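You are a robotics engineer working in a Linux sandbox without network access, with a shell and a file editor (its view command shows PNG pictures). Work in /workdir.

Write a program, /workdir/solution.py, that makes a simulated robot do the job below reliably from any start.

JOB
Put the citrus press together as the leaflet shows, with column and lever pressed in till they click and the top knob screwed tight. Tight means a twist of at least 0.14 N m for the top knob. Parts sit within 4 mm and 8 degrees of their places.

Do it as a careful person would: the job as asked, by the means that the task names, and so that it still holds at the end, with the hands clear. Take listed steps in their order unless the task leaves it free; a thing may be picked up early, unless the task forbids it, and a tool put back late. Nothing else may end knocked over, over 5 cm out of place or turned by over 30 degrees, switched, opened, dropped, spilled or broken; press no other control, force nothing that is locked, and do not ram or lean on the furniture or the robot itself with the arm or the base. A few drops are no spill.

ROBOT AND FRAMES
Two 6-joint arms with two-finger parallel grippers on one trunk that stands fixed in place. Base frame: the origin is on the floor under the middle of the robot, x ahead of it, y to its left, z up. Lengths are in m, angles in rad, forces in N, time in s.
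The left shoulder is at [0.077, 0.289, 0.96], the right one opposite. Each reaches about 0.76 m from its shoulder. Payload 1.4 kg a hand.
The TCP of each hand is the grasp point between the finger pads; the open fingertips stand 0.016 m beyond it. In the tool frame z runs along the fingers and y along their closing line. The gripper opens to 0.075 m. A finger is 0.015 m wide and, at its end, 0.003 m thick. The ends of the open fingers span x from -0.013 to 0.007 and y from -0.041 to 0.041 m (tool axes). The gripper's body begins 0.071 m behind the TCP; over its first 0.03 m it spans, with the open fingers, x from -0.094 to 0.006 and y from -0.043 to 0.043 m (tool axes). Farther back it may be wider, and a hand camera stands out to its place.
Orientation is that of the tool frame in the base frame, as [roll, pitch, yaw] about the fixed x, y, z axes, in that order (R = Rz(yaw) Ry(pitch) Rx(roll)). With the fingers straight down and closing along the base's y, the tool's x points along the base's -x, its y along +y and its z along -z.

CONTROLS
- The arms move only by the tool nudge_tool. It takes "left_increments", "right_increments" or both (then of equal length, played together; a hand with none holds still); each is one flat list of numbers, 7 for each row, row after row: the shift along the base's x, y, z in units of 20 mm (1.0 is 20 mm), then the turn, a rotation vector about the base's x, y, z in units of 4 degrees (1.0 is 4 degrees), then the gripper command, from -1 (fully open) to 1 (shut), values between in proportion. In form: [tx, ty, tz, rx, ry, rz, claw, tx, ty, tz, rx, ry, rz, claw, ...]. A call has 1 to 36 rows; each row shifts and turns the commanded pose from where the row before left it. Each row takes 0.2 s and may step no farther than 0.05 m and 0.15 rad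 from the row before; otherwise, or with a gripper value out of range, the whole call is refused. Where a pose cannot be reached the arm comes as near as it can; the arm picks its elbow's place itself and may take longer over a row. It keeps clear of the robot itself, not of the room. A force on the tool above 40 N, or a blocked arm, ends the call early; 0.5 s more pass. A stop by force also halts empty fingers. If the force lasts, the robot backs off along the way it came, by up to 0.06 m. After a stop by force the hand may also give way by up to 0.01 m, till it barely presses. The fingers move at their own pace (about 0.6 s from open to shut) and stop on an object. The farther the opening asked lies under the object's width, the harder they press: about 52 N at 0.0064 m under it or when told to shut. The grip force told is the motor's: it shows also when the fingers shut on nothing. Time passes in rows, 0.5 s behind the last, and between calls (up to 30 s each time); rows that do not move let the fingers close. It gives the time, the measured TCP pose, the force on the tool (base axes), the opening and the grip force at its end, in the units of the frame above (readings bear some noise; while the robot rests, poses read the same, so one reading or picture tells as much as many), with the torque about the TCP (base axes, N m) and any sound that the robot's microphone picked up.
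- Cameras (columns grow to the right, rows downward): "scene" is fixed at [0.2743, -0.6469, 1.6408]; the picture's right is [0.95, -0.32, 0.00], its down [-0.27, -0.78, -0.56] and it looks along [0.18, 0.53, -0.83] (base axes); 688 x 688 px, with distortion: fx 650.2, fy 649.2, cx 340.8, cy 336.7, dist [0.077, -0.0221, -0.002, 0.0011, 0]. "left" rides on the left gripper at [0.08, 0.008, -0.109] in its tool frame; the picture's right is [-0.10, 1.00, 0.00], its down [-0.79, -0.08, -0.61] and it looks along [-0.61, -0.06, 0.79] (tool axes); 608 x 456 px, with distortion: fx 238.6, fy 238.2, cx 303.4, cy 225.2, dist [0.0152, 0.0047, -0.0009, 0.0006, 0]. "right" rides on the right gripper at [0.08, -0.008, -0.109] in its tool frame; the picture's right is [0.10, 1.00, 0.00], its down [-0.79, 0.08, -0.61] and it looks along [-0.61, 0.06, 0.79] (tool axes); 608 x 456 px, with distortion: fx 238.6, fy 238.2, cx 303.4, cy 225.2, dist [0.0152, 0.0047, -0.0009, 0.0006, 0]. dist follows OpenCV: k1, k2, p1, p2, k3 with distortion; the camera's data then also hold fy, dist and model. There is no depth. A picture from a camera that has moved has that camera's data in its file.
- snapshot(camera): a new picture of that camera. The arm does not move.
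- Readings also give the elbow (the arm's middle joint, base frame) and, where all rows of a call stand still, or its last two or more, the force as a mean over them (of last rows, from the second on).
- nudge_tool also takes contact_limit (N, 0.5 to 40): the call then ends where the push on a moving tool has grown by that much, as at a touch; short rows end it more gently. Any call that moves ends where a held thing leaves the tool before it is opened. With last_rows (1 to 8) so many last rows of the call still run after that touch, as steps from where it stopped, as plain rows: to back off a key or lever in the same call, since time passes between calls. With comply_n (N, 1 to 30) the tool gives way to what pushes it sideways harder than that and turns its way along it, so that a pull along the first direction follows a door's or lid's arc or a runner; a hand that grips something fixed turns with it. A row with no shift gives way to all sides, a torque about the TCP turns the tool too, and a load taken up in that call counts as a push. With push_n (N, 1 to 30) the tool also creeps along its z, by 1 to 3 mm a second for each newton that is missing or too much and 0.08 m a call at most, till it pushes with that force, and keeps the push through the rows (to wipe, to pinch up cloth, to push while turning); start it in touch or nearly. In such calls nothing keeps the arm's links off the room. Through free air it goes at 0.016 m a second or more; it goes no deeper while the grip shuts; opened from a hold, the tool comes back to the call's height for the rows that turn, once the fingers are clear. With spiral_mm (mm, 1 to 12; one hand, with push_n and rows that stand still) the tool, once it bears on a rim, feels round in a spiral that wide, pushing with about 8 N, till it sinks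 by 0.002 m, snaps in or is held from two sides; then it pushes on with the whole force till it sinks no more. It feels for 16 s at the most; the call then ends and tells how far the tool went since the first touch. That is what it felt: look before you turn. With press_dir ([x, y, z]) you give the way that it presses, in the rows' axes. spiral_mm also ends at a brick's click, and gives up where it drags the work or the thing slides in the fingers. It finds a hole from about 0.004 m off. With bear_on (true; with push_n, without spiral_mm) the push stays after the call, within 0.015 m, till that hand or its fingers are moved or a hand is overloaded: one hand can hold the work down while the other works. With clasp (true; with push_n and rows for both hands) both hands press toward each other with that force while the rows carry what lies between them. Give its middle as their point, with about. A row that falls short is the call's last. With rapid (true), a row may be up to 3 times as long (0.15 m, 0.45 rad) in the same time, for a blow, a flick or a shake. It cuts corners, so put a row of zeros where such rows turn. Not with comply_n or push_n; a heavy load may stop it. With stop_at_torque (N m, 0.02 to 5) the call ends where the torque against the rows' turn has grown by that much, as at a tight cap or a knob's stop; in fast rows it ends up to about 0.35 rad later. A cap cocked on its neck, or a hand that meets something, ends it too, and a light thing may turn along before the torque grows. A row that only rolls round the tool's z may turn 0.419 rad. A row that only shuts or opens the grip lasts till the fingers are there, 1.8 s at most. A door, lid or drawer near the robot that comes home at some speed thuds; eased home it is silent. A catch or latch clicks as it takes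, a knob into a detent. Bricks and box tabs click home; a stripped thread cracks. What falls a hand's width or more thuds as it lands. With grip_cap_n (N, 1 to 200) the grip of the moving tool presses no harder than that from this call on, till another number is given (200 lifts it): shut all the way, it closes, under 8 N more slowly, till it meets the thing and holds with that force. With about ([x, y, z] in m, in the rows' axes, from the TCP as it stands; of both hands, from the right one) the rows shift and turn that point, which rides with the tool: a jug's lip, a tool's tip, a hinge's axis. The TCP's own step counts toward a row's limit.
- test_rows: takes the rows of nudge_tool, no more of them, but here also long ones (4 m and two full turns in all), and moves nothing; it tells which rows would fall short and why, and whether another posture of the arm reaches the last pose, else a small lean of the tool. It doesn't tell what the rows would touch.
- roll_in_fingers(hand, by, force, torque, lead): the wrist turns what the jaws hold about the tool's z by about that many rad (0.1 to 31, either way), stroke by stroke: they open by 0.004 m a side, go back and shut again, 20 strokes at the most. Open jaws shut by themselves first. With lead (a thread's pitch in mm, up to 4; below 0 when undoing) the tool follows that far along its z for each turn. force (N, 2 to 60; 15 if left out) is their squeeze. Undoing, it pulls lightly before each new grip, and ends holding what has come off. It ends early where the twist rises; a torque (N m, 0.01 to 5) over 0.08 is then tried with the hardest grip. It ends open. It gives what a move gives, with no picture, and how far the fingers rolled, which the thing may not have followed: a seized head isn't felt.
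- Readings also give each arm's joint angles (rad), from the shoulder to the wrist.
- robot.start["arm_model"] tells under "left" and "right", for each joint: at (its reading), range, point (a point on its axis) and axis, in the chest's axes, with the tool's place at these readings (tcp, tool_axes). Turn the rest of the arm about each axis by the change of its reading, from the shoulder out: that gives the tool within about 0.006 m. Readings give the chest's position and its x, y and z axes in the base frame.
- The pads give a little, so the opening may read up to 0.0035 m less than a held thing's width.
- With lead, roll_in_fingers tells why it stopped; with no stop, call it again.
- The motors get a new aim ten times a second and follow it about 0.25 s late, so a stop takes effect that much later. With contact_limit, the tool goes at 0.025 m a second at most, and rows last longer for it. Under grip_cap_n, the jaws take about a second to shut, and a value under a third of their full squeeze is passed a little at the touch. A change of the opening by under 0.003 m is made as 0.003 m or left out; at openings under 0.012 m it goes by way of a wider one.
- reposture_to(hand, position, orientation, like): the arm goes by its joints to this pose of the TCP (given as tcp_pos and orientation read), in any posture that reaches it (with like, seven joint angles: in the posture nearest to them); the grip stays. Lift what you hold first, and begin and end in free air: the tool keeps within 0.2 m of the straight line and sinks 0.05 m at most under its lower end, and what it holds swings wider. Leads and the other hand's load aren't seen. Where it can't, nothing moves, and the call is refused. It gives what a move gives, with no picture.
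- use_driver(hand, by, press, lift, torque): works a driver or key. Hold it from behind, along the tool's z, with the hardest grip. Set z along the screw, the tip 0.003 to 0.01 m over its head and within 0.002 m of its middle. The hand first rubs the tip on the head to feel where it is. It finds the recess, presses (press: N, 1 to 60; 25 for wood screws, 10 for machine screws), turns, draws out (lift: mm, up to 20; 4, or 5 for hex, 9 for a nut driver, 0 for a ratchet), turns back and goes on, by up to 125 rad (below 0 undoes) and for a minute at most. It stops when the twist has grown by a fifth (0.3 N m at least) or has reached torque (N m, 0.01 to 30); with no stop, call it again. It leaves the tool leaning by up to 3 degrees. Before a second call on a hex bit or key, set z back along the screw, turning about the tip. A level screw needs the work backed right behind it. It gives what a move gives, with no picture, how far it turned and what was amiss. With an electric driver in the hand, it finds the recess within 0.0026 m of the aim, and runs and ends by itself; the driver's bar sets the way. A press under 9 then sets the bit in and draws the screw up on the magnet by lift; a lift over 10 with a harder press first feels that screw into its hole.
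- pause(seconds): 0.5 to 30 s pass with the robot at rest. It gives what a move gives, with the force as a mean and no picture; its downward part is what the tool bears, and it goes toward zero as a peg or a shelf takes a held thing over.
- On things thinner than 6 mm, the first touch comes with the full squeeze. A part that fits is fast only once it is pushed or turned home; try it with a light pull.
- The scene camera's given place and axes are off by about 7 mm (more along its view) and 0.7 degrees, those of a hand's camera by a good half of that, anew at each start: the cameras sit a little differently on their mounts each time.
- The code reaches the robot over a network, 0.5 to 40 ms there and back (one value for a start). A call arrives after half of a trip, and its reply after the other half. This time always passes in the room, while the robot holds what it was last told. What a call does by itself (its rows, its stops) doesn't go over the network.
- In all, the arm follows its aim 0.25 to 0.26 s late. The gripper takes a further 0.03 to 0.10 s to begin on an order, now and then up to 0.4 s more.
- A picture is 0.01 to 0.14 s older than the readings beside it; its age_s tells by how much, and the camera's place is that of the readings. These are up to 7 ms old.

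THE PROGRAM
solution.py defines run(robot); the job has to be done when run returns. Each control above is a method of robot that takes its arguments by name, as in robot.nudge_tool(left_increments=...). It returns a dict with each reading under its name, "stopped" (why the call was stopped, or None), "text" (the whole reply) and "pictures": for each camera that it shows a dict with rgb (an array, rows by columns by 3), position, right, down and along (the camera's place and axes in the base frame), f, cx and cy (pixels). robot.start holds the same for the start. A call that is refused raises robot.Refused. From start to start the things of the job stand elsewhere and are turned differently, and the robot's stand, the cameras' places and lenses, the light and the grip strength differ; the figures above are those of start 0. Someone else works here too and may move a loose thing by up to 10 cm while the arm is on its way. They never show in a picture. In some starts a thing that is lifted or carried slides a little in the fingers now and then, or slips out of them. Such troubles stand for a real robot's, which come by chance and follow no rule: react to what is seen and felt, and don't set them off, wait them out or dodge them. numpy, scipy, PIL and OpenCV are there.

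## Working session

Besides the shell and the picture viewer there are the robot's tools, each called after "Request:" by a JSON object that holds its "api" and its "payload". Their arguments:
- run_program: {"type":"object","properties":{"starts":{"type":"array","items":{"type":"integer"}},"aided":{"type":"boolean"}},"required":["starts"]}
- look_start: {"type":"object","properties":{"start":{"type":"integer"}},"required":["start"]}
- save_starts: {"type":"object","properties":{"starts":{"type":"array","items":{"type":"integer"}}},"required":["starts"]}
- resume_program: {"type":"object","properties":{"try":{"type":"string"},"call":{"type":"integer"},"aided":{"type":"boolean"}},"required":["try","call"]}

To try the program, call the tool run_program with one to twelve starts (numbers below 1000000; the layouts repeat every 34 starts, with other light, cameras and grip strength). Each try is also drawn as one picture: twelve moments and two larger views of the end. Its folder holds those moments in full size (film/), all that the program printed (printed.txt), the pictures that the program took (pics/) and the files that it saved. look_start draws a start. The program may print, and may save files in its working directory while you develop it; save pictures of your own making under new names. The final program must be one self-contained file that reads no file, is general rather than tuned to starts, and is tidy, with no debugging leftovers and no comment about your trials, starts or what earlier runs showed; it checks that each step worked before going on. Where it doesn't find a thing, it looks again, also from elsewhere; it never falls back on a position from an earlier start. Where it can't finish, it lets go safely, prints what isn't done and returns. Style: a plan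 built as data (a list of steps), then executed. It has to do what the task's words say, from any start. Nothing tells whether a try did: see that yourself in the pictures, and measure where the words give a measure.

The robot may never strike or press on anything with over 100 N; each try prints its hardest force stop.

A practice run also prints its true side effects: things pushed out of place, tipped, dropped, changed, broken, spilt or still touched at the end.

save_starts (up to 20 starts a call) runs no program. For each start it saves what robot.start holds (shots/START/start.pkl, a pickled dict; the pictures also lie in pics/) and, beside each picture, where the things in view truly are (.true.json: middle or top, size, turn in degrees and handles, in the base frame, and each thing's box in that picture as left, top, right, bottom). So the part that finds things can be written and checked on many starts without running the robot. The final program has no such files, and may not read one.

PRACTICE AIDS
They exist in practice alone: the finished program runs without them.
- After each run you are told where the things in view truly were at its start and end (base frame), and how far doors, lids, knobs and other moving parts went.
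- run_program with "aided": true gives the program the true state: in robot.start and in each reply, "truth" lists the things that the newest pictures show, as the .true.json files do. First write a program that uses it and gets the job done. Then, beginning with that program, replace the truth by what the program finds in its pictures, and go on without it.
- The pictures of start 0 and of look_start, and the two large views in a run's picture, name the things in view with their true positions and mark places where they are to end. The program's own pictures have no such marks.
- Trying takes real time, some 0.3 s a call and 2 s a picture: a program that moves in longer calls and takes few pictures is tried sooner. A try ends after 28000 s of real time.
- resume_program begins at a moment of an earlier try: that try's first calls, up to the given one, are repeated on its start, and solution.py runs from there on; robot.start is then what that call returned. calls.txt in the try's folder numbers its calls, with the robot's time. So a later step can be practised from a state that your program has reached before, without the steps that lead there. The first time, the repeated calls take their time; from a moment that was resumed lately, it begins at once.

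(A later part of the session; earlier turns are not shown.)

```bash
cd /workdir && cat src/j_hands.py src/k_fitter.py
```

```text
# ---------------------------------------------------------------- taking and setting down

class Hands:
    """Takes parts up, looks at them in the fingers and sets them down."""

    def __init__(self, rig):
        self.rig, self.belief = rig, rig.belief
        self.name, self.held = None, None

    def reach(self, hand, tool, ignore=()):
        q = self.belief.arms[hand].joints(tool)
        if leeway(q) < 0:
            raise Snag("out of reach")
        self.rig.travel(hand, q, ignore)

    def in_fingers(self, shifts, turns):
        """A doubt of the held part that is given about the TCP and in the tool's axes."""
        tool = self.rig.tool(self.held.hand)
        change = lever_arm(self.belief.pose(self.name)[:3, 3] - tool[:3, 3]) @ np.kron(np.eye(2), tool[:3, :3])
        return change @ spread_of(shifts, turns) @ change.T

    def take(self, name, leg, force):
        rig, belief, hand = self.rig, self.belief, leg.hand

        def grasp(height=0.0):
            return raised(belief.pose(name) @ leg.variant @ leg.grasp, height)

        rig.park(other_hand(hand))
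        rig.jaws(hand, jaw_gap(leg.width, PICK_GAP), 200)
        self.reach(hand, grasp(PICK_RISE))
        for height, margin in ((0.025, 3.0), (0.0, 1.0)):
            belief.loosen(name, spread_of((margin, margin, 0), (0, 0, margin * (PARTS[name].turns < 9))))
            fit = rig.look(hand, [name]).get(name)
            if fit and fit.seen > 30 and not fit.good:
                raise Snag(f"the {name} is not where it was")
            ended = rig.slide(hand, grasp(height))
            if ended:
                raise Snag(ended)
        rig.settle(hand, grasp(), 0.0012, 0.0015, tries=3)
        rig.jaws(hand, 0.0, force)
        if not -0.005 < rig.opening(hand) - leg.width < 0.003 or rig.opening(hand) < 0.0005:
            raise Snag(f"the fingers did not close on the {name}")
        self.name, self.held = name, leg
        belief.hand_over(name, hand)
        belief.loosen(name, self.in_fingers((0.5, 3, 0.5), (3, 1, 3)))
        belief.pin(name, hand, rig.tool(hand) @ inv(leg.variant @ leg.grasp), self.in_fingers((50, 0.3, 50), (0.7, 50, 0.7)))
        belief.arms[hand].mass = PARTS[name].mass
        ended = rig.slide(hand, grasp(PICK_RISE))
        if ended:
            raise Snag(ended)
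        self.look_at_held()

    def look_at_held(self):
        self.belief.loosen(self.name, self.in_fingers((1.5, 0.1, 1.5), (0.3, 2.5, 0.3)))
        return self.rig.look(self.held.hand, [self.name])

    def tool_for(self, goal):
        return goal @ inv(self.belief.local[self.name] @ self.held.variant)

    def let_go(self):
        rig, hand, name = self.rig, self.held.hand, self.name
        self.belief.hand_over(name, None)
        self.belief.arms[hand].mass = 0.0
        rig.slide(hand, rig.tool(hand))
        rig.jaws(hand, jaw_gap(self.held.width, PICK_GAP), 200)
        self.name, self.held = None, None

    def way_out(self, hand, tool):
        """The tool pose at the end of the freest straight way out of this one, for the open fingers."""
        room, options = self.rig.room(hand), [(-1.0, tool)]
        for back, up, length in itertools.product((0, 1, 3), (0, 1), (0.03, 0.06)):
            if back or up:
                way = unit(up * UP - back * tool[:3, 2])
                tools = np.array([shift(*way * d) @ tool for d in np.linspace(0.004, length, 8)])
                q = room.arm.joints(tools)
                if leeway(q).min() > 0:
                    clear = np.minimum(room.clearance(q, self.rig.opening(hand), True), 0.02)
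                    options.append((4 * min(clear.min(), 0.004) + clear[-1] + 0.3 * clear.mean() + 0.01 * length, tools[-1]))
        return max(options, key=lambda option: option[0])[1]

    def withdraw(self, hand):
        self.rig.slide(hand, self.way_out(hand, self.rig.tool(hand)), 0.015)

    def enter(self, hand, tool, names):
        """Bring the open fingers round the first of the named parts, and look on the way."""
        local = inv(self.belief.pose(names[0])) @ tool
        self.reach(hand, self.way_out(hand, tool))
        self.rig.look(hand, names)
        self.rig.slide(hand, self.belief.pose(names[0]) @ local)

    def watch(self, hand, target, worker):
        """Bring the free hand's camera to where it sees the target past the working arm, from another side than that arm's own."""
        rig = self.rig
        q, rays, aside = rig.viewpoints(hand, target, (0.17, 0.22, 0.28, 0.36))
        centres, radii = arm_balls(self.belief, worker, rig.opening(worker), loaded=False)
        lines = target + unit(rays)[:, None] * np.linspace(0.025, 0.2, 12)[:, None]
        past = np.minimum(Room.to_balls(lines, 0.0, centres, radii), 0.02)
        own = unit(self.belief.pose(worker + " camera")[:3, 3] - target)
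        score = (60 * past - 6 * np.linalg.norm(rays, axis=1) - 1.5 * abs(unit(rays) @ own) - 0.4 * aside
                 - 2 * abs(unit(rays)[:, 2] - 0.3) - 0.1 * np.linalg.norm(q - rig.joints(hand), axis=1))
        for k in np.argsort(-score)[:3]:
            try:
                rig.travel(hand, q[k])
                return True
            except Snag:
                continue
        return False


# ---------------------------------------------------------------- mounting

@dataclass
class Step:
    """A part goes onto its host. It meets the host `entry` above its seat and is brought in `rise` above it."""
    part: str
    host: str
    entry: float
    rise: float
    rest: float = 0.0
    grip: float = 200
    finish: str = None


class Fitter:
    def __init__(self, rig, area):
        self.rig, self.belief, self.hands, self.area = rig, rig.belief, Hands(rig), area
        self.clicks_before = 0

    def seat(self, step):
        """The pose that the part is to have, reckoned from its host."""
        host, base = PARTS[step.host], self.belief.pose("base")
        frame = min(self.belief.pose(step.host) @ host.alike @ inv(host.seat), key=lambda T: gap(T, base)[1])
        if host.turns > 4:
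            frame = pose(self.belief.pose(step.host)[:3, 3], base[:3, :3]) @ inv(host.seat)
        return frame @ PARTS[step.part].seat

    def off_seat(self, step):
        seat, lies = self.seat(step), self.belief.pose(step.part)
        return min((twist_between(seat, T) for T in lies @ PARTS[step.part].alike), key=lambda twist: twist[3:] @ twist[3:])

    def mount(self, step):
        hands = self.hands
        while True:
            leg = Ways(self.belief, step.part, self.seat(step), step.rise, self.area, hands.held).best()
            if leg is None:
                raise Snag(f"no way to bring the {step.part} to its seat")
            if not hands.held:
                hands.take(step.part, leg, step.grip)
            elif leg.final:
                return self.insert(step, leg)
            else:
                self.set_down(leg)

    def set_down(self, leg):
        rig, hands, name = self.rig, self.hands, self.hands.name
        hands.reach(leg.hand, hands.tool_for(raised(leg.goal, 0.04)))
        hands.look_at_held()
        rig.slide(leg.hand, hands.tool_for(raised(leg.goal, 0.008)))
        rig.settle(leg.hand, hands.tool_for(raised(leg.goal, 0.005)), 0.003, 0.0015, tries=3)
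        rig.slide(leg.hand, hands.tool_for(raised(leg.goal, -0.005)), 0.004)
        hands.let_go()
        self.belief.put(name, leg.goal @ inv(leg.variant), spread_of((4, 4, 0.3), (0.5, 0.5, 4)))
        hands.withdraw(leg.hand)
        rig.look(leg.hand, [name])

    def insert(self, step, leg):
        rig, hands, belief, hand, name = self.rig, self.hands, self.belief, leg.hand, step.part
        turn, helper = inv(self.seat(step)) @ leg.goal, other_hand(hand)

        def at(height):
            return hands.tool_for(raised(self.seat(step) @ turn, height))

        def height():
            return self.off_seat(step)[2]

        def sunk_to(level, pushes):
            for force, stir in pushes:
                if height() < level:
                    break
                rig.trim(hand, -self.off_seat(step)[:3] * (1, 1, 0))
                rig.press(hand, at(height() - 0.001), force, stir, 2 + int(stir / 0.00025))
                self.trace(step, level)
            return height() < level

        hands.reach(hand, at(step.rise))
        hands.look_at_held()
        rig.slide(hand, at(step.entry + 0.008))
        watched = hands.watch(helper, carry(self.seat(step), (0, 0, step.entry + 0.005)), hand)
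        self.clicks_before = rig.clicks
        for attempt in range(4):
            rig.look(helper if watched else "scene", [name, step.host])
            rig.look(hand, [name, step.host])
            rig.settle(hand, at(step.entry + 0.003), point=belief.local[name][:3, 3])
            rig.slide(hand, at(step.entry - 0.001), 0.002)
            self.trace(step, step.entry - 0.001)
            if sunk_to(max(step.entry - 0.006, step.rest + 0.002), FEELING):
                break
            rig.slide(hand, at(step.entry + 0.008))
        else:
            raise Snag(f"the {name} does not go in")
        for level in np.arange(step.rest, height() - 0.002, 0.025)[::-1]:
            rig.slide(hand, at(level), 0.007)
            self.trace(step, level)
            if not sunk_to(level + 0.008, UNJAMMING):
                raise Snag(f"the {name} jams")
        rig.press(hand, at(step.rest), 4)
        self.trace(step, 0)
        if step.finish == "screw":
            self.start_thread(hand, at(step.rest))
        elif step.finish == "click":
            self.bear_down(hand, at(0), 0.18)
        hands.let_go()
        hands.withdraw(hand)
        belief.loosen(name, spread_of((1, 1, 3), (1, 1, 1)))
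        rig.look(hand, [name])
        if watched:
            rig.look(helper, [name])
        self.trace(step, 0)
        belief.hand_over(name, step.host)

    def trace(self, step, level):
        pass

    def clicked(self):
        return self.rig.clicks > self.clicks_before

    def bear_down(self, hand, goal, strain):
        """Press down harder and harder without leaving the place, till a click is heard or a joint is strained that far."""
        rig, force = self.rig, 3
        most = min(40, strain / rig.strain(hand, rig.joints(hand)))
        while force + 3 < most and not self.clicked():
            force += 3
            if rig.press(hand, goal, force):
                return
        for share in (0.6, 0.3, 0):
            rig.press(hand, goal, share * force)

    def press_home(self, step):
        """Pinch the top of a part that stands loose in its socket, and press it in."""
        rig, hands, belief, name = self.rig, self.hands, self.belief, step.part
        top, options = carry(belief.pose(name), (0, 0, 0.207)), []
        for hand in HANDS:
            room = rig.room(hand, alone=True)
            for tilt, turn in itertools.product(np.arange(10, 80, 5) * DEG, np.arange(-90, 91, 15) * DEG):
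                axes = aimed(np.arctan2(*(top - SHOULDER[hand])[1::-1]) + turn, tilt)
                tool = pose(top + (0, 0, 0.004) - axes @ (0.003, 0, 0.012), axes)
                q = room.arm.joints(np.array([tool, raised(tool, 0.03)]))
                if leeway(q).min() > 0.25 and room.clearance(q[1], 0.022) > 0.01:
                    options.append((rig.strain(hand, q[0]) + 0.001 * abs(turn), hand, inv(belief.pose(name)) @ tool))
        _, hand, grasp = min(options, key=lambda option: option[0])
        rig.park(other_hand(hand))
        rig.jaws(hand, 0.022, 200)
        hands.reach(hand, raised(belief.pose(name) @ grasp, 0.03))
        rig.look(hand, [name])
        rig.slide(hand, belief.pose(name) @ grasp)
        rig.settle(hand, belief.pose(name) @ grasp, 0.001, tries=4)
        rig.jaws(hand, 0.0)
        self.bear_down(hand, rig.tool(hand), 0.24)
        rig.jaws(hand, 0.022)
        hands.withdraw(hand)
        rig.look(hand, [name])

    def start_thread(self, hand, tool):
        """Turn the held knob onto its thread as far as the arm can."""
        rig, name = self.rig, self.hands.name
        axis, room = pose(self.belief.pose(name)[:3, 3]), rig.room(hand, [name])
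        q = room.arm.joints(np.array([axis @ rot_z(-k * 6 * DEG) @ inv(axis) @ tool for k in range(1, 9)]))
        able = leeway(q) > 0.15
        able[able] = room.clearance(q[able], rig.opening(hand) + PICK_GAP) > 0.008
        if able[0]:
            rig.follow(hand, q[np.cumprod(able) > 0])

    def screw(self, step):
        """Run the knob down with a light grip that slips when it is home, then twist it tight with a firm one."""
        rig, hands, belief, name = self.rig, self.hands, self.belief, step.part
        sweep = widest_sweep(belief, name)
        if sweep is None:
            raise Snag(f"no way to turn the {name}")
        hand, span, wide = sweep.hand, sweep.first - sweep.last, jaw_gap(sweep.width, PICK_GAP)
        middle = sweep.first - span / 2

        def at(angle):
            return sweep.tool(belief.pose(name)[:3, 3], angle)

        def swing(end):
            start = middle + wrap(heading(rig.tool(hand) @ inv(sweep.grasp)) - middle)
            angles = np.linspace(start, end, 2 + int(abs(end - start) / 0.125))[1:]
            return rig.follow(hand, belief.arms[hand].joints(np.array([at(angle) for angle in angles])))

        def regrip(end):
            rig.jaws(hand, wide, 200)
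            ended = swing(end)
            if ended:
                raise Snag(ended)

        def height():
            belief.loosen(name, spread_of((0.1, 0.1, 1.5), 0.1))
            rig.look(hand, [name])
            return self.off_seat(step)[2]

        def twisted_tight():
            start = middle + min(span / 2, 25 * DEG)
            swing(start)
            swing(start - 3 * DEG)
            idle = max(rig.twisting(hand), 0.05)
            rig.jaws(hand, 0.0, 40)
            for angle in start - np.arange(4 * DEG, min(span, 42 * DEG), 1.2 * DEG):
                if swing(angle) or rig.twisting(hand) > idle + TIGHT:
                    break
            tight = rig.twisting(hand) > idle + TIGHT
            log('tight',tight,idle,rig.twisting(hand),(start-angle)/DEG)
            regrip(middle)
            return tight

        rig.park(other_hand(hand))
        rig.jaws(hand, wide, 200)
        hands.enter(hand, at(middle), [name])
        for _ in range(14):
            rig.settle(hand, at(middle), 0.0015, 0.002, tries=2)
            to_go = height() / PITCH * 2 * np.pi
            log('to go',to_go)
            if to_go < 4 and twisted_tight():
                return hands.withdraw(hand)
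            swing(sweep.first)
            strokes = int(np.clip(to_go / span + 1, 1, 9 / span + 1))
            for stroke in range(strokes):
                rig.jaws(hand, 0.0, 12)
                swing(sweep.last)
                regrip(middle if stroke == strokes - 1 else sweep.first)
        raise Snag(f"the {name} does not get tight")


PITCH, TIGHT = 1.25 * MM, 0.28
FEELING = [(2, 0), (3, 0), (3, 0.001), (3, 0.0015), (4, 0.002), (4, 0.0035), (6, 0.002)]
UNJAMMING = [(5, 0), (7, 0.002), (10, 0.003)]

PLAN = [
    Step("column", "base", 0.027, 0.045, rest=0.001, finish="click"),
    Step("cup", "base", 0.003, 0.03, grip=20),
    Step("spacer", "column", 0.177, 0.2),
    Step("ring arm", "column", 0.137, 0.16),
    Step("funnel", "ring arm", 0.022, 0.045, grip=30),
    Step("strainer", "funnel", 0.012, 0.04, grip=25),
    Step("spring", "column", 0.11, 0.133, grip=20),
    Step("head", "column", 0.062, 0.085),
    Step("buffer", "column", 0.017, 0.04, grip=20),
    Step("knob", "column", 0.012, 0.025, rest=0.008, finish="screw"),
    Step("lever", "head", 0.0206, 0.035, rest=0.001, finish="click"),
]
```

```bash
cd /workdir && for f in dev/hook.py dev/aid.py dev/e8.py dev/e9.py dev/e10.py dev/build.py dev/sv.py dev/t11.py dev/t12.py dev/t9.py dev/lg dev/lib.py dev/mont.py; do echo "#### $f"; cat $f; done
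```

```text
#### dev/hook.py


# ======================= DEV HOOKS
import pickle, os, time, hashlib
np.set_printoptions(precision=1,suppress=True,linewidth=200)
_NAME={'press base':'base','ring arm':'ring arm','press head':'head','square spacer':'spacer','rubber buffer':'buffer','juice cup':'cup','juice funnel':'funnel','strainer cone':'strainer','top knob':'knob','return spring':'spring','square column':'column','press lever':'lever','press leaflet':'leaflet'}
_CEN={'base':(0,-55,22.5),'ring arm':(0,-51,13.5),'head':(7,-47.5,22.5),'column':(0,0,108),'lever':(0,0,71),'leaflet':(0,0,132.5)}
def _truepose(t):
    n=_NAME[t['name']]; c=np.array(_CEN.get(n,(0,0,t['size'][2]*500)))*MM; R=rot_z(t['yaw']*DEG)
    if n=='column': R=R@rot_y(-np.pi/2)
    if n=='lever': R=R@rot_x(-np.pi/2)
    ctr=np.array(t['centre'])
    if n not in('column','lever') and abs(t['foot_top_z'][0]-0.74)<0.0006: ctr[2]=0.74+c[2]
    return shift(*ctr)@R@shift(*-c)
_LOG=open('log.txt','w'); _T0=time.time(); _RIG=[]; _TRUTH={}; _N=[0]
def log(*a): print('%6.1f'%(_RIG[0].reply['t'] if _RIG else 0),*a,file=_LOG,flush=True)
def tw(A,B): t=twist_between(A,B); return np.r_[t[:3]*1e3,t[3:]/DEG]
try:
    for _n,_g in pickle.load(open(_GRASPS,'rb')).items(): PARTS[_n].__dict__['grasps']=_g
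except Exception as e: print('no grasp cache',e)
class _Robot:
    def __init__(s,r): s.r=r; s.start=r.start; s.Refused=r.Refused; s.keep(r.start)
    def keep(s,r):
        for t in r.get('truth') or []:
            if t['name'] in _NAME: _TRUTH[_NAME[t['name']]]=t
    def __getattr__(s,k):
        def f(**a):
            r=getattr(s.r,k)(**a); s.keep(r); _N[0]+=1
            odd={k:v for k,v in r.items() if v and not any(x in k for x in('tcp_pos','orientation','wrist_force','moment','opening','grasp_force','joint','elbow','chest','mean force','pictures','truth')) and k not in('t','text','stops so far') and not k.startswith('stopped in')}
            if odd and k!='snapshot': log('  REPLY',_N[0],odd)
            return r
        return f
_init=Rig.__init__
def _i(s,robot): _init(s,_Robot(robot)); _RIG[:]=[s]
Rig.__init__=_i
_study=Rig.study; os.makedirs('o',exist_ok=True)
def _s(s,view,first=(),**k):
    if k: return _study(s,view,first,**k)
    import copy
    pickle.dump((view.camera,view.rgb.astype(np.uint8),view.focal,view.middle,view.lens,view.told,s.belief.__dict__|{'arms':{h:a.__dict__ for h,a in s.belief.arms.items()}},{h:s.opening(h) for h in HANDS},dict(_TRUTH)),open(f'o/{_N[0]:04d}_{view.camera}.pkl','wb'))
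    F=_study(s,view,first); view.pose=s.belief.pose(view.camera+' camera')
    im=cv2.resize(view.rgb[...,::-1].astype(np.uint8),None,fx=2,fy=2,interpolation=cv2.INTER_CUBIC)
    for n,f in F.items():
        if len(f.trace) and n in s.belief.local:
            for p in view.project(carry(s.belief.pose(n),f.trace.points)): cv2.circle(im,tuple(np.round(((p+0.5)*2-0.5)*4).astype(int)),2,(0,255,0) if f.good else (0,0,255),-1,cv2.LINE_AA,2)
    cv2.imwrite(f'o/{_N[0]:04d}_{view.camera}.jpg',im[:560] if view.camera!='scene' else im,[1,88])
    log(' look',_N[0],view.camera,' '.join(f"{n[:3]}{'' if f.good else '!'}:{f.support:.2f}/{f.surprise:.1f}" for n,f in F.items() if f.seen))
    return F
Rig.study=_s
def truth(*names):
    r=_RIG[0]; r.robot.snapshot(camera='scene')
    for n in names: t=_TRUTH[n]; log('  TRUTH',n,t['centre'],t['yaw'],t['tilt'],t['foot_top_z'],{k:v for k,v in t.items() if k not in('name','centre','yaw','tilt','foot_top_z','size')})

def checkpoint(tag,**more):
    r=_RIG[0]; r.note(r.robot.pause(seconds=0.5))
    d={k:v for k,v in r.__dict__.items() if k not in('robot','reply','belief')}
    b=r.belief.__dict__|{'arms':{h:a.__dict__ for h,a in r.belief.arms.items()}}
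    pickle.dump((d,b,_N[0],dict(_TRUTH),more),open(f'cp_{_N[0]}.pkl','wb')); log('CHECKPOINT',tag,_N[0])
def restore(robot,path):
    d,b,_N[0],t,more=pickle.load(open(path,'rb')); _TRUTH.update(t)
    r=Rig.__new__(Rig); r.__dict__.update(d); r.robot=_Robot(robot); r.belief=B=Belief(); arms=b.pop('arms'); B.__dict__.update(b)
    for h in HANDS: B.arms[h].__dict__.update(arms[h])
    r.__dict__.setdefault('adrift',{h:False for h in HANDS}); r.__dict__.setdefault('clicks',0); r.note(robot.start); r.__dict__.setdefault('wanted',{h:r.joints(h) for h in HANDS}); _RIG[:]=[r]; return r,more
def wrench(rig,h):
    r=rig.reply; return np.r_[r[h+'_wrist_force'],r[h+'_moment']]
def _tr(s,step,level):
    h=s.hands.held.hand if s.hands.held else None; o=s.off_seat(step)
    log('  z',round(level*1e3),'off',np.r_[o[:3]*1e3,o[3:]/DEG],'F',wrench(s.rig,h)[:3] if h else '','push %.0f'%(9.81*(s.belief.arms[h].mass-s.belief.arms[h].load)) if h else '')
Fitter.trace=_tr
def _wrap(cls,name,fmt):
    f=getattr(cls,name)
    def g(s,*a,**k):
        t=time.process_time(); n=_N[0]; r=f(s,*a,**k); m=fmt(s,r,*a)
        if m is not None: log(name,m,'cpu %.1f calls %d'%(time.process_time()-t,_N[0]-n))
        return r
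    setattr(cls,name,g)
def _azt(T):
    out=np.cross(T[:3,1],UP); return round(np.arctan2(out[1],out[0])/DEG),round(np.arctan2(T[:3,2]@unit(out),-T[2,2])/DEG)
_wrap(Ways,'best',lambda s,r:r and f'{s.part.name} {r.hand} cost {r.cost:.1f} final {r.final} w {r.width*1e3:.0f} at {r.grasp[:3,3]*1e3} pick {_azt(s.lies@r.variant@r.grasp)} place {_azt(r.goal@r.grasp)} {r.goal[:2,3]*1e3}')
_wrap(Hands,'take',lambda s,r,name,leg,*a:f'{name} opening {s.rig.opening(leg.hand)*1e3:.1f} inhand {tw(leg.grasp,inv(s.belief.local[name]@leg.variant))} F {wrench(s.rig,leg.hand)[:3]} dz {tw(s.rig.reading(leg.hand),s.rig.aim[leg.hand])[2]:.1f}')
_wrap(Rig,'settle',lambda s,r,h,goal,*a:f'{r} {tw(goal,s.tool(h))} bias {s.bias[h]*1e3}')
_wrap(Hands,'watch',lambda s,r,h,target,w:f'{r} {(s.belief.pose(h+" camera")[:3,3]-target)*1e3}')
_MOV=open('moves.txt','w'); _play=Rig.play
def _p(s,hand,aims,**o):
    n=_N[0]; r=_play(s,hand,aims,**o); q=backward(hand,aims[-1])
    with np.printoptions(precision=3): a=str(s.joints(hand))
    print(n+1,_N[0],hand[0],len(aims),a,'dq',(q-s.joints(hand))*1e3,'F',wrench(s,hand),'op %.1f'%(s.opening(hand)*1e3),(r or '')[:60],file=_MOV,flush=True); return r
Rig.play=_p
_wrap(Fitter,'bear_down',lambda s,r,h,goal,st:f'clicked {s.clicked()} most {st/s.rig.strain(h,s.rig.joints(h)):.0f} off {tw(goal,s.rig.tool(h))}')
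_ws=widest_sweep
def widest_sweep(*a):
    t=time.process_time(); r=_ws(*a); log('sweep',r and (r.hand,_azt(r.grasp),r.grasp[:3,3]*1e3,round(r.first/DEG),round(r.last/DEG)),'cpu %.1f'%(time.process_time()-t)); return r
#### dev/aid.py
def aided_start(robot):
    rig=Rig(robot); B=rig.belief; rng=np.random.default_rng(0)
    for n,t in _TRUTH.items():
        if n=='leaflet': continue
        B.put(n,nudged(_truepose(t),np.r_[rng.normal(size=2)*0.002,0,0,0,rng.normal()*DEG]),spread_of((5,5,1 if n=='lever' else 0.15),(2,2,3) if n=='lever' else (0.1,0.1,3 if n!='spring' else 90)))
    for c in ('scene',*HANDS):
        v=View(c,robot.start['pictures'][c]); rig.mask(v)
        if c=='scene': rig.study(v)
    centre=carry(B.pose('base'),PARTS['base'].mesh.centre)
    for h in HANDS:
        seen=[]; home=rig.joints(h)
        for k in range(2):
            q,rays,aside=rig.viewpoints(h,centre,(0.28,0.34))
            low=B.arms[h].tool(q)[:,2,3]<0.86
            score=-9*low-0.3*aside+(np.min([np.linalg.norm(q-s,axis=1) for s in seen],0) if seen else -np.linalg.norm(q-home,axis=1))-3*np.maximum(0.6-unit(rays)[:,2],0)
            rig.travel(h,q[score.argmax()]); seen.append(rig.joints(h)); rig.look(h)
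            log(h,rig.joints(h),tw(rig.reading(h),rig.tool(h)),np.sqrt(np.diag(B.between(h,'base')[1]))*[1e3,1e3,1e3,57,57,57])
        rig.travel(h,PARKED[h])
    log({n:tw(_truepose(_TRUTH[n]),B.pose(n))[[0,1,2,5]] for n in B.parts()})
    return rig
#### dev/e8.py
def run(robot):
    if robot.start['t']>1:
        f=open('/workdir/dev/cp').read().split(); rig,more=restore(robot,f'/workdir/runs/{f[0]}/cp_{f[1]}.pkl'); B=rig.belief; area=more['area']; done=more.get('done',2)
    else:
        rig=aided_start(robot); B=rig.belief; done=0
        area=cv2.convexHull(np.vstack([carry(B.pose(n),PARTS[n].hull)[:,:2] for n in B.parts()]).astype(np.float32))[:,0]
    F=Fitter(rig,area)
    for k,step in list(enumerate(PLAN))[done:]:
        log('=====',step.part); F.mount(step)
        if step.part=='column' and not F.clicked(): F.press_home(step)
        if step.finish=='screw': F.screw(step)
        truth(step.part); checkpoint(step.part,area=area,done=k+1)
    for h in HANDS: F.hands.park(h)
#### dev/e9.py
def run(robot):
    f=open('/workdir/dev/cp').read().split(); rig,more=restore(robot,f'/workdir/runs/{f[0]}/cp_{f[1]}.pkl'); B=rig.belief; F=Fitter(rig,more['area']); H=F.hands; h='right'; arm=B.arms[h]
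    H.park('left'); rig.jaws(h,0.04,200)
    for tilt,mode in ((80,'comply'),(80,'push'),(80,'plain')):
        top=carry(B.pose('lever'),(0,0,0.108)); axes=aimed(np.arctan2(*(top-SHOULDER[h])[1::-1]),tilt*DEG)
        tool=pose(top-axes@(-0.003,0,0.004),axes); q=B.arms[h].joints(tool); log('TILT',tilt,mode)
        H.enter(h,tool,['lever']); rig.settle(h,tool,tries=3); rig.jaws(h,0.0); goal=rig.tool(h); q0=rig.joints(h)
        def lead(force):
            arm.load=-force/9.81; return rig.aim_for(h,arm.joints(goal))
        for force in (6,9,12,15):
            opts={'comply':dict(comply_n=30),'push':dict(push_n=force,press_dir=[0,0,-1]),'plain':{}}[mode]
            ramp=np.r_[np.linspace(0,force,6)[1:],force-0.2,force]
            if mode=='plain': ramp=np.r_[force/2,force,force/2,0]
            e=rig.play(h,[lead(f) for f in ramp],**opts); log('force',force,'dq',(backward(h,rig.aim[h])-rig.joints(h))[1:4]*1e3,'moved',(rig.joints(h)-q0)[1:4]*1e3,tw(goal,rig.tool(h))[:3],wrench(rig,h)[:3],(e or '')[:0])
            rig.anchor(h); log('   after',tw(goal,rig.tool(h))[:3],wrench(rig,h)[:3]); rig.slide(h,goal)
            if e and mode!='plain': break
        rig.jaws(h,0.04); H.withdraw(h); truth('lever')
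#### dev/e10.py
def run(robot):
    rig=Rig(robot); F=Finder(rig); rec=[]
    def keep(v):
        if v is None: log('NO VIEW'); return
        pic=dict(rgb=v.rgb.astype(np.uint8),f=v.focal[0],fy=v.focal[1],cx=v.middle[0],cy=v.middle[1],dist=v.lens,position=v.told[:3,3],right=v.told[:3,0],down=v.told[:3,1],along=v.told[:3,2])
        rec.append((v.camera,pic,{k:x for k,x in rig.reply.items() if k not in('pictures','truth')}))
    for h in HANDS: rig.park(h)
    keep(rig.picture('scene'))
    for h in HANDS:
        for spot in SURVEY[h]: keep(F.look_over(h,spot,(0.34,0.4)))
    pickle.dump((dict(robot.start),rec,dict(_TRUTH)),open('survey.pkl','wb'))
#### dev/build.py
# usage: build.py [dev files...]  -> solution.py
import sys,glob,hashlib,os,subprocess
src=''.join(open(f).read() for f in sorted(glob.glob('/workdir/src/*.py')))
if len(sys.argv)>1:
    key=open('/workdir/dev/gkey').read().strip(); f=f'/workdir/dev/gr_{key}.pkl'
    if not os.path.exists(f): subprocess.run(['python','-c','import sys;sys.path.insert(0,"/workdir/dev");from lib import *;cached()'])
    src+=f'\n_GRASPS={f!r}\n'+''.join(open('/workdir/dev/'+f+'.py').read() for f in sys.argv[1:])
open('/workdir/solution.py','w').write(src); compile(src,'s','exec'); print(len(src.splitlines()),'lines')
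#### dev/sv.py
from lib import *
def survey(f):
    start,rec,truth=pickle.load(open(f,'rb'))
    class R: pass
    R.start=start; rig=Rig(R); views=[]
    for cam,pic,reply in rec:
        rig.note(reply); v=View(cam,pic); v.posture=rig.joints(cam) if cam in HANDS else None; rig.mask(v); views.append(v)
    return rig,views,{n:cadm.truepose(t) for n,t in truth.items()}
def surveys(): return sorted(glob.glob('/workdir/runs/*/survey.pkl'))
if __name__=='__main__':
    rig,views,T=survey(surveys()[int(sys.argv[1])])
    sheet([cv2.resize(v.rgb[...,::-1].astype(np.uint8)[:456],None,fx=0.7,fy=0.7,interpolation=cv2.INTER_AREA) for v in views],3)
    for v in views: print(v.camera,v.pose[:3,3])
#### dev/t11.py
from sv import *
for f in surveys()[int(sys.argv[1]):int(sys.argv[2])]:
    rig,views,T=survey(f); B=rig.belief; F=Finder(rig); t=time.time()
    F.find_base(views); F.find(['leaflet'],views,0.008,0.03); F.find([n for n in PARTS if n not in B.local and n!='leaflet'],views)
    off=B.pose('base')@inv(T['base']); o=[]
    for n,p in PARTS.items():
        if n not in B.local: o.append(n+' MISSING'); continue
        if n=='base': continue
        e=''
        if n in T:
            d=np.linalg.norm(carry(B.pose(n),p.mesh.centre)-carry(off@T[n],p.mesh.centre)); a=min(gap(B.pose(n)@k,off@T[n])[1] for k in p.alike)/DEG
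            e=f' {d*1e3:.0f}'+(f'/{a:.0f}deg' if a>2 and p.turns<5 or a>8 else '')
        o.append(f'{n[:3]} {F.ratings[n][0]:.2f}{"*"*(F.ratings[n][1]>0)}{e}')
    print(f[19:26],'%.0fs'%(time.time()-t),'|'.join(o),F.beyond,flush=True)
#### dev/t12.py
from sv import *
f=[f for f in surveys() if sys.argv[1] in f][0]
rig,views,T=survey(f); B=rig.belief; F=Finder(rig)
_s=B.sight; L=[]
def sg(v,n,need=0.33):
    r=_s(v,n,need); print(v.camera,n,'%.2f %.1f'%(r.support,r.surprise),r.seen,tw(T[n],B.pose(n))[[0,1,5]]); return r
B.sight=sg
F.find_base(views); B.sight=_s
n=sys.argv[2]; p=PARTS[n]; off=B.pose('base')@inv(T['base'])
V=Volume(list(F.revisit(views)),F.known(),*((0.008,0.03) if n=='leaflet' else (0.005,0.065)))
for s,P in V.candidates(p,p.rests,6):
    r,Q=F.checked(p,P,views); print('%.2f %.2f'%(s,r),P[:2,3],round(heading(P)/DEG),'->',Q[:2,3],round(heading(Q)/DEG),(off@T[n])[:2,3] if n in T else '')
ims=[]
for v in views:
    it=[(v.project(carry(P,v.trace(PARTS[m].mesh,P).points)),(0,255,0)) for m,P in [('base',B.pose('base'))]+([(n,off@T[n])] if n in T else [])]
    ims.append(cv2.resize(draw(v,it,1)[:456 if v.camera=='scene' else 340],None,fx=0.62,fy=0.62,interpolation=cv2.INTER_AREA))
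for a in (V.tints[:,p.tint].reshape(V.shape)[...,1],V.filled.reshape(V.shape)[...,1]): ims.append(cv2.resize(cv2.cvtColor((np.clip(a,0,1)*255).astype(np.uint8)[::-1,::-1].copy(),cv2.COLOR_GRAY2BGR),(377,280)))
sheet(ims,4)
#### dev/t9.py
from lib import *
cached()
ORDER=['column','cup','spacer','ring arm','funnel','strainer','spring','head','buffer','knob','lever']
RISE={'column':0.045,'cup':0.03,'spacer':0.2,'ring arm':0.16,'funnel':0.04,'strainer':0.04,'spring':0.133,'head':0.085,'buffer':0.04,'knob':0.025,'lever':0.035}
for s in map(int,sys.argv[1:]):
    B=Belief(); L=layout(s); out=[]; t=time.time()
    for h in HANDS: B.moved(h,np.array([0,.3,1.5,1.2,0,0]))
    for n,T in L.items(): B.put(n,T,np.eye(6))
    for n in ORDER:
        p=PARTS[n]; goal=B.pose('base')@p.seat; txt=''
        for h in HANDS:
            R=Room(B,h,[n]); a=Access(R,p,B.pose(n)@p.alike,0.06,0.014); b=Access(R,p,goal@p.alike,RISE[n],0.01)
            r,c=cheapest_grasps(p.grasps[1],[a,b])
            if len(r): txt+=f'{h[0].upper()}{c[0]:.1f}/{azt(b.tools[r[0],b.cost[r[0]].argmin()])[1]}'
            else: txt+=h[0]+('p' if len(cheapest_grasps(p.grasps[1],[a])[0]) else '-')+('g' if len(cheapest_grasps(p.grasps[1],[b])[0]) else '-')
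        out.append(f'{n[:3]} {txt}'); B.put(n,goal,np.eye(6))
    print(s,' '.join(out),round(time.time()-t),flush=True)
#### dev/lg
#!/bin/bash
# lg run [from-pattern] [n]: log without the long look lines
sed -n "/${2:-.}/,\$p" /workdir/runs/$1*/log.txt | sed -E 's/  +/ /g; s/cpu [0-9.]+ //' | awk '/ look /{print substr($0,1,'${W:-0}'); next} {print substr($0,1,170)}' | grep -v '^$' | head -${3:-90}
#### dev/lib.py
import sys,glob,pickle
sys.path.insert(0,'/workdir/dev')
for f in sorted(glob.glob('/workdir/src/*.py')): exec(compile(open(f).read(),f,'exec'))
np.set_printoptions(precision=2,suppress=True,linewidth=170)
def draw(view,items,sc=2,crop=None):
    im=cv2.resize(view.rgb[...,::-1].astype(np.uint8),None,fx=sc,fy=sc,interpolation=cv2.INTER_CUBIC)
    for u,col in items:
        for p in u: cv2.circle(im,tuple(np.round(((p+0.5)*sc-0.5)*4).astype(int)),2,col,-1,cv2.LINE_AA,2)
    if crop is not None:
        x0,y0,x1,y1=[int(c*sc) for c in crop]; im=np.pad(im,((900,900),(900,900),(0,0)))[y0+900:y1+900,x0+900:x1+900]
    return np.ascontiguousarray(im)
def sheet(ims,cols,name='/workdir/v/a.png'):
    H=max(i.shape[0] for i in ims); W=max(i.shape[1] for i in ims)
    ims=[np.pad(i,((0,H-i.shape[0]),(0,W-i.shape[1]),(0,0))) for i in ims]
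    while len(ims)%cols: ims.append(ims[0]*0)
    cv2.imwrite(name,np.vstack([np.hstack(ims[i:i+cols]) for i in range(0,len(ims),cols)]))
def label(im,s): cv2.putText(im,str(s),(3,14),0,0.5,(0,255,0),1); return im
import json,time,hashlib,os
import cadm
NAME={k:(v if v!='ring' else 'ring arm') for k,v in cadm.NAME.items()}
def layout(s):
    T={}
    for f in glob.glob(f'/workdir/shots/{s}/pics/*.true.json'):
        for t in json.load(open(f))['things']:
            if t['name'] in NAME: T[NAME[t['name']]]=cadm.truepose(t)
    return T
def cached():
    key=open('/workdir/dev/gkey').read().strip(); f=f'/workdir/dev/gr_{key}.pkl'
    if not os.path.exists(f): pickle.dump({n:p.grasps for n,p in PARTS.items() if p.pinches},open(f,'wb'))
    for n,g in pickle.load(open(f,'rb')).items(): PARTS[n].__dict__['grasps']=g
def azt(T): 
    z=T[:3,2]; x=-T[:3,0]; y=T[:3,1]; out=np.cross(y,UP); return round(np.arctan2(out[1],out[0])/DEG),round(np.arctan2(z@unit(out),-z[2])/DEG)

def state(f):
    cam,rgb,focal,middle,lens,told,b,op,truth=pickle.load(open(f,'rb'))
    v=View(cam,dict(rgb=rgb,f=focal[0],fy=focal[1],cx=middle[0],cy=middle[1],dist=lens,position=told[:3,3],right=told[:3,0],down=told[:3,1],along=told[:3,2]))
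    B=Belief(); arms=b.pop('arms'); B.__dict__.update(b)
    for h in HANDS: B.arms[h].__dict__.update(arms[h])
    r=Rig.__new__(Rig); r.belief=B; r.reply={h+'_opening':op[h] for h in HANDS}; r.mask(v); return r,v,truth
def tw(A,B): t=twist_between(A,B); return np.r_[t[:3]*1e3,t[3:]/DEG]
#### dev/mont.py
import sys, cv2, numpy as np
# usage: mont.py out cols scale files... (file may be path@x0,y0,x1,y1)
out=sys.argv[1]; cols=int(sys.argv[2]); sc=float(sys.argv[3]); ims=[]
for f in sys.argv[4:]:
    p,*c=f.split('@'); im=cv2.imread(p)
    if c: x0,y0,x1,y1=map(int,c[0].split(',')); im=im[y0:y1,x0:x1]
    im=cv2.resize(im,None,fx=sc,fy=sc,interpolation=cv2.INTER_CUBIC if sc>1 else cv2.INTER_AREA)
    cv2.putText(im,p.split('/')[-1][:-4],(3,14),0,0.5,(0,255,0),1); ims.append(im)
H=max(i.shape[0] for i in ims); W=max(i.shape[1] for i in ims)
ims=[np.pad(i,((0,H-i.shape[0]),(0,W-i.shape[1]),(0,0))) for i in ims]
while len(ims)%cols: ims.append(ims[0]*0)
cv2.imwrite(out,np.vstack([np.hstack(ims[i:i+cols]) for i in range(0,len(ims),cols)]))
```

View /workdir/start0/pics/000_scene.png

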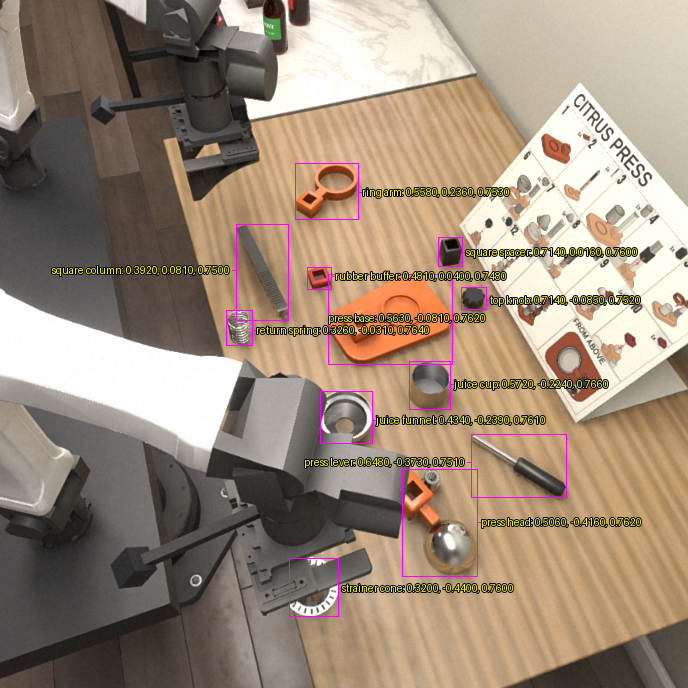

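```bash
cd /workdir && ls runs | tail -30 && dev/lg 028 . 140; du -sh runs; df -h . | tail -1
```

```text
016_start8
017_start8
018_start8
019_start8
020_start8
021_start3
021_start7
021_start8
022_start3
023_start3
024_start3
025_start3
026_start3
027_start3
028_start3
029_start3
030_start3
031_start3
032_start102
032_start103
033_start106
033_start108
033_start111
033_start113
033_start115
033_start117
033_start120
033_start123
033_start127
033_start131
 443.5 ===== knob
 443.5 best knob left cost 1.0 final True w 36 at [ 0. -4. 29.] pick (-68, 35) place (-48, 35) [486.6 -28.5] calls 0
 457.8 settle True [-0.6 0.7 -0.3 0.3 0.1 -0. ] bias [ 1.7 -1.7 4.6 1.8 -2.6 1.4] calls 0
 460.2 take knob opening 35.0 inhand [-0. -0.9 -1.2 0.5 0.2 0. ] F [-0.3 0.1 -1.3] dz 9.5 calls 10
 460.2 best knob left cost 0.0 final True w 36 at [-0. -4.9 27.8] pick (-68, 34) place (-48, 35) [486.6 -28.6] calls 0
 470.0 watch True [-186.7 -193.9 76.5] calls 1
 471.2 settle True [-0.4 -0.8 -1.5 0.1 0.3 -0. ] bias [ 2. -7.2 12.8 -3. -2.8 0.7] calls 1
 472.3 z 11 off [ 0.2 0.2 12.2 0. -0. 0.1] F [ 7.3 -6.8 3.9] push 0
 473.2 z 10 off [ 0.1 0.3 8.4 0.2 0.2 -0. ] F [ 0.2 -1.2 1.7] push 2
 474.2 z 0 off [-0.2 -0.5 7.9 -0.1 -0.1 -0. ] F [-3.8 2.4 0.7] push 4
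 479.8 z 0 off [-0.5 0.4 8. 0.2 0.3 6.4] F 
 479.8 sweep ('left', (-90, 60), array([ 0., -6., 11.]), 480, 345) cpu 3.5
 493.4 settle True [-1.4 0.5 -0.7 0.1 0. 0.2] bias [ 0.9 -5.4 11.5 -6.1 -1.8 0.7] calls 1
 493.4 to go 36.73869422080261
 544.4 settle True [-0.7 0. -0. 0.2 0.2 -0. ] bias [ 3.3 3.8 -2.7 -2.8 -4.8 0.9] calls 2
 544.4 to go 27.503066038143754
 594.6 settle True [-0.9 -0.5 -1. -0.1 -0.1 -0.1] bias [ 3.3 3.8 -2.7 -2.8 -4.8 0.9] calls 0
 594.6 to go 19.14042744405391
 644.2 settle True [-0.7 -0.3 -1.3 0.3 0. -0.2] bias [ 5.7 3. -4.3 -2.2 -5.8 4.6] calls 1
 644.2 to go 10.324185065513909
 702.2 settle True [ 0.2 0.6 -1.4 0.3 0.2 0.2] bias [ 6.9 1. -2.8 -1.5 -5.2 4.3] calls 1
 702.2 to go 0.7459635731850863
 718.8 tight True 0.05 0.58 23.19999999999998
 722.9 TRUTH knob [0.486, -0.028, 0.974] 73.0 0 [0.962, 0.986] {}
 723.9 CHECKPOINT knob 454
 723.9 ===== lever
 723.9 best lever right cost 2.1 final True w 22 at [ -0. 12. 114.5] pick (-75, 0) place (32, 91) [494.9 -65.4] calls 0
 738.9 settle True [-0.2 -0.2 -1.3 -0. 0.2 -0. ] bias [ 0.7 0. 2.4 -3.4 -1.2 -2.5] calls 2
 741.6 take lever opening 21.4 inhand [-0.2 -2.4 -0.7 0.3 0. -0.3] F [-8. 1. -0.9] dz 9.1 calls 12
 741.6 best lever right cost 0.0 final True w 22 at [ -0.2 9.6 113.8] pick (-75, 0) place (32, 91) [494.9 -65.4] calls 0
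 754.5 watch True [-160.3 216.9 72.1] calls 1
 757.4 settle True [ 0. -0.6 -0.8 -0.1 -0.1 -0.2] bias [-2. 2.9 -2.5 -5.2 2.6 -0.9] calls 3
 758.3 z 20 off [ 1.3 -0.5 22.1 -0. -0.2 -0.1] F [-0.7 0.9 1.6] push 0
 759.2 z 15 off [-6.2 -2.3 8.3 -0.9 1.9 -0. ] F [ 0. -0.1 -3.2] push 2
 760.2 z 1 off [-2. -0.7 -0. 0. 0.5 0. ] F [-3. -1.1 0.8] push 0
 761.1 z 0 off [-1.9 -0.4 0.2 -0.1 0.1 0. ] F [ 0. -0.4 3.3] push 4
 762.0 REPLY 481 {'stopped': 'stopped in row 2 (right hand): the arm was blocked; the commanded pose is now the measured one'}
 764.2 bear_down clicked False most 11 off [-1.8 -1.2 1.7 0.6 -1. -0.1] calls 3
 767.2 z 0 off [-0.2 0.2 -0.4 1.2 -0.3 -0.3] F 
 767.2 TRUTH lever [0.493, -0.066, 0.985] 12.0 2 [0.913, 1.056] {}
 768.8 CHECKPOINT lever 489
1.4G	runs
/dev/vda        252G  3.0G   79G   4% /
```

```bash
cd /workdir && tail -8 runs/019_start8/log.txt | cut -c1-250; tail -4 runs/019_start8/calls.txt | cut -c1-300; ls runs/019_start8 runs/019_start8/film | head -40; grep -h "^ *[0-9.]* take" runs/02[1-8]*/log.txt | sed -E 's/ +/ /g' | cut -c1-110 | sort -k3,3 | head -40
```

```text
  27.7 right [ 0.9  0.8  1.1  1.3 -0.7  1.7] [  4.3 -10.   -3.   -2.1   1.1  -0.4] [0.5 0.5 0.4 0.2 0.2 0.2]
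  32.3 {'base': array([-0.3, -0.3, -0. ,  0.2]), 'cup': array([ 0.2, -0.7,  0. , -0.5]), 'spacer': array([ 0.1, -0.5, -0.1, -0.3]), 'ring arm': array([ 0.6, -0.2, -0. , -0.2]), 'funnel': array([-0.5,  0. ,  0.1, -1.3]), 'strainer': array([ 0. ,  1.2,
  32.3 ===== column
  32.3 best column left cost 0.7 final True w 20 at [  0.  -19.  108.8] pick (-89, -25) place (6, 65) [519.4 -66.5] cpu 0.2 calls 0
  38.9  look 13 left rin:0.86/1.5 bas:0.79/0.9 col:0.74/0.4 spr:0.54/0.7
  40.5  look 15 left rin:0.80/0.7 col:0.75/0.5 bas:0.79/0.7 spr:0.57/1.0
  41.9 settle True [ 0.1 -0.4  1.4 -0.1 -0.1 -0.2] bias [0. 0. 0. 0. 0. 0.] cpu 0.0 calls 0
  42.9   REPLY 18 {'stopped': 'stopped in row 5 (left hand): the held thing left the tool; the commanded pose is now the measured one', 'stopped in row 5 (left hand)': 'the held thing left the tool; the commanded pose is now the measured one'}
15 40.5 s snapshot
16 41.9 s nudge_tool
17 42.9 s nudge_tool
18 44.2 s nudge_tool
runs/019_start8:
calls.txt
film
film.png
log.txt
moves.txt
o
pics
printed.txt
solution.py

runs/019_start8/film:
00_0s.png
01_11s.png
02_11s.png
03_18s.png
04_28s.png
05_28s.png
06_34s.png
07_34s.png
08_39s.png
09_44s.png
10_44s.png
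11_44s.png
 418.6 take buffer opening 32.2 inhand [ 0. 1.6 0.1 0.7 -0.3 -0.2] F [ 5. -2.4 -2.6] dz 5.6 cpu 1.0 calls 11
 426.1 take buffer opening 32.3 inhand [ 0.1 1. 2.1 1.8 -0.1 0.2] F [-1.7 -0.7 -0.6] dz 8.5 cpu 0.5 calls 13
 44.5 take column opening 19.6 inhand [ 0. 1.5 1. -1.4 0.2 0.2] F [-1.2 0.8 -2.4] dz 9.3 cpu 1.1 calls 9
 44.7 take column opening 19.7 inhand [-0. 1.1 -0.5 -0.1 0.2 0. ] F [ 0.4 -0.5 -4.3] dz 9.6 cpu 1.2 calls 9
 46.1 take column opening 19.6 inhand [ 0. 1. -2.1 -0.8 -0.1 0. ] F [ 1.2 -2. -4.2] dz 8.5 cpu 1.0 calls 11
 112.5 take cup opening 54.5 inhand [-0.1 2.9 2. -0.4 0.1 0. ] F [ 7.6 1.7 -1.7] dz 7.6 cpu 1.0 calls 12
 119.1 take cup opening 54.3 inhand [ 0.1 -1. -3.3 1. -0.1 -0. ] F [ 0.9 1.6 -1.9] dz 15.5 cpu 1.3 calls 12
 121.0 take cup opening 54.8 inhand [ 0. 7.5 -8.7 3. -0.1 0. ] F [ 0. 0.1 -3.6] dz 22.2 cpu 1.4 calls 12
 245.6 take funnel opening 3.2 inhand [-0.8 4.1 -0.4 -0.3 -0.8 -0.4] F [-0.2 0. -0.6] dz 3.5 cpu 2.0 calls 10
 251.4 take funnel opening 3.0 inhand [-0.7 -3.9 -0.3 -0.1 -1. 0.3] F [-1.6 -0.9 -3.2] dz 4.1 cpu 1.9 calls 12
 374.8 take head opening 39.8 inhand [ 0.1 -2.3 -0.2 0.2 0.2 0.3] F [-4.6 0.7 -4. ] dz 10.0 cpu 1.1 calls 13
 380.4 take head opening 15.7 inhand [ 0.1 1.1 -0.7 0.4 0. -0.1] F [ 1.9 -0.6 -3.6] dz 11.2 cpu 1.4 calls 10
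 460.2 take knob opening 35.0 inhand [-0. -0.9 -1.2 0.5 0.2 0. ] F [-0.3 0.1 -1.3] dz 9.5 cpu 1.0 calls 10
 460.3 take knob opening 35.0 inhand [-0.1 -1.2 -1.4 0.7 -0.3 0. ] F [ 1.3 -5.4 -1.3] dz 9.8 cpu 1.1 calls 10
 461.4 take knob opening 35.0 inhand [-0. -0.6 -0.6 0.5 0.1 0. ] F [-0.1 -0.1 -1.4] dz 9.2 cpu 1.1 calls 11
 462.7 take knob opening 35.0 inhand [-0. 0.1 -0.4 1. 0.1 -0. ] F [-0.1 0.2 -2.4] dz 8.6 cpu 1.2 calls 12
 741.6 take lever opening 21.4 inhand [-0.2 -2.4 -0.7 0.3 0. -0.3] F [-8. 1. -0.9] dz 9.1 cpu 0.7 calls 12
 196.4 take ring arm opening 7.8 inhand [-0. 0.4 -0.4 -0.3 0.2 0.9] F [-0.6 -0.2 -3.5] dz 13.7 cpu 0.9 calls 1
 198.9 take ring arm opening 37.5 inhand [ 0. -0.2 -0.2 0.3 -0.3 -0.1] F [-1.1 -0.9 -3.2] dz 6.9 cpu 1.6 calls
 148.7 take spacer opening 29.3 inhand [ 0. -0.9 1.9 0. -0.2 0. ] F [ 0.5 0. -4.8] dz 7.9 cpu 1.4 calls 11
 154.8 take spacer opening 29.2 inhand [-0. 1. 0.8 -0.3 0.2 -0. ] F [-2.8 -2.7 -2.1] dz 8.1 cpu 1.5 calls 10
 157.0 take spacer opening 29.2 inhand [ 0. -0.1 0.3 0.3 -0.2 -0. ] F [ 0.7 1.1 -1.5] dz 21.8 cpu 1.2 calls 13
 327.8 take spring opening 35.2 inhand [-0.1 -2.2 -1.3 1. 0.3 0.2] F [ 4.4 -1.5 -2.8] dz 9.2 cpu 0.9 calls 12
 331.0 take spring opening 34.7 inhand [ 0.1 0.1 -0.1 -0.6 0.7 -0.1] F [-2. 2.6 -0.8] dz 5.7 cpu 1.4 calls 13
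 288.9 take strainer opening 46.7 inhand [ 0.2 0.4 -1.6 -0.2 -0.2 -0. ] F [ 0. 0.7 -2.7] dz 8.0 cpu 1.1 calls 
 289.8 take strainer opening 47.6 inhand [-0.2 -1.9 -2.3 -0.9 0.2 -0. ] F [ 0.4 -1. -1.6] dz 2.8 cpu 0.8 calls
```

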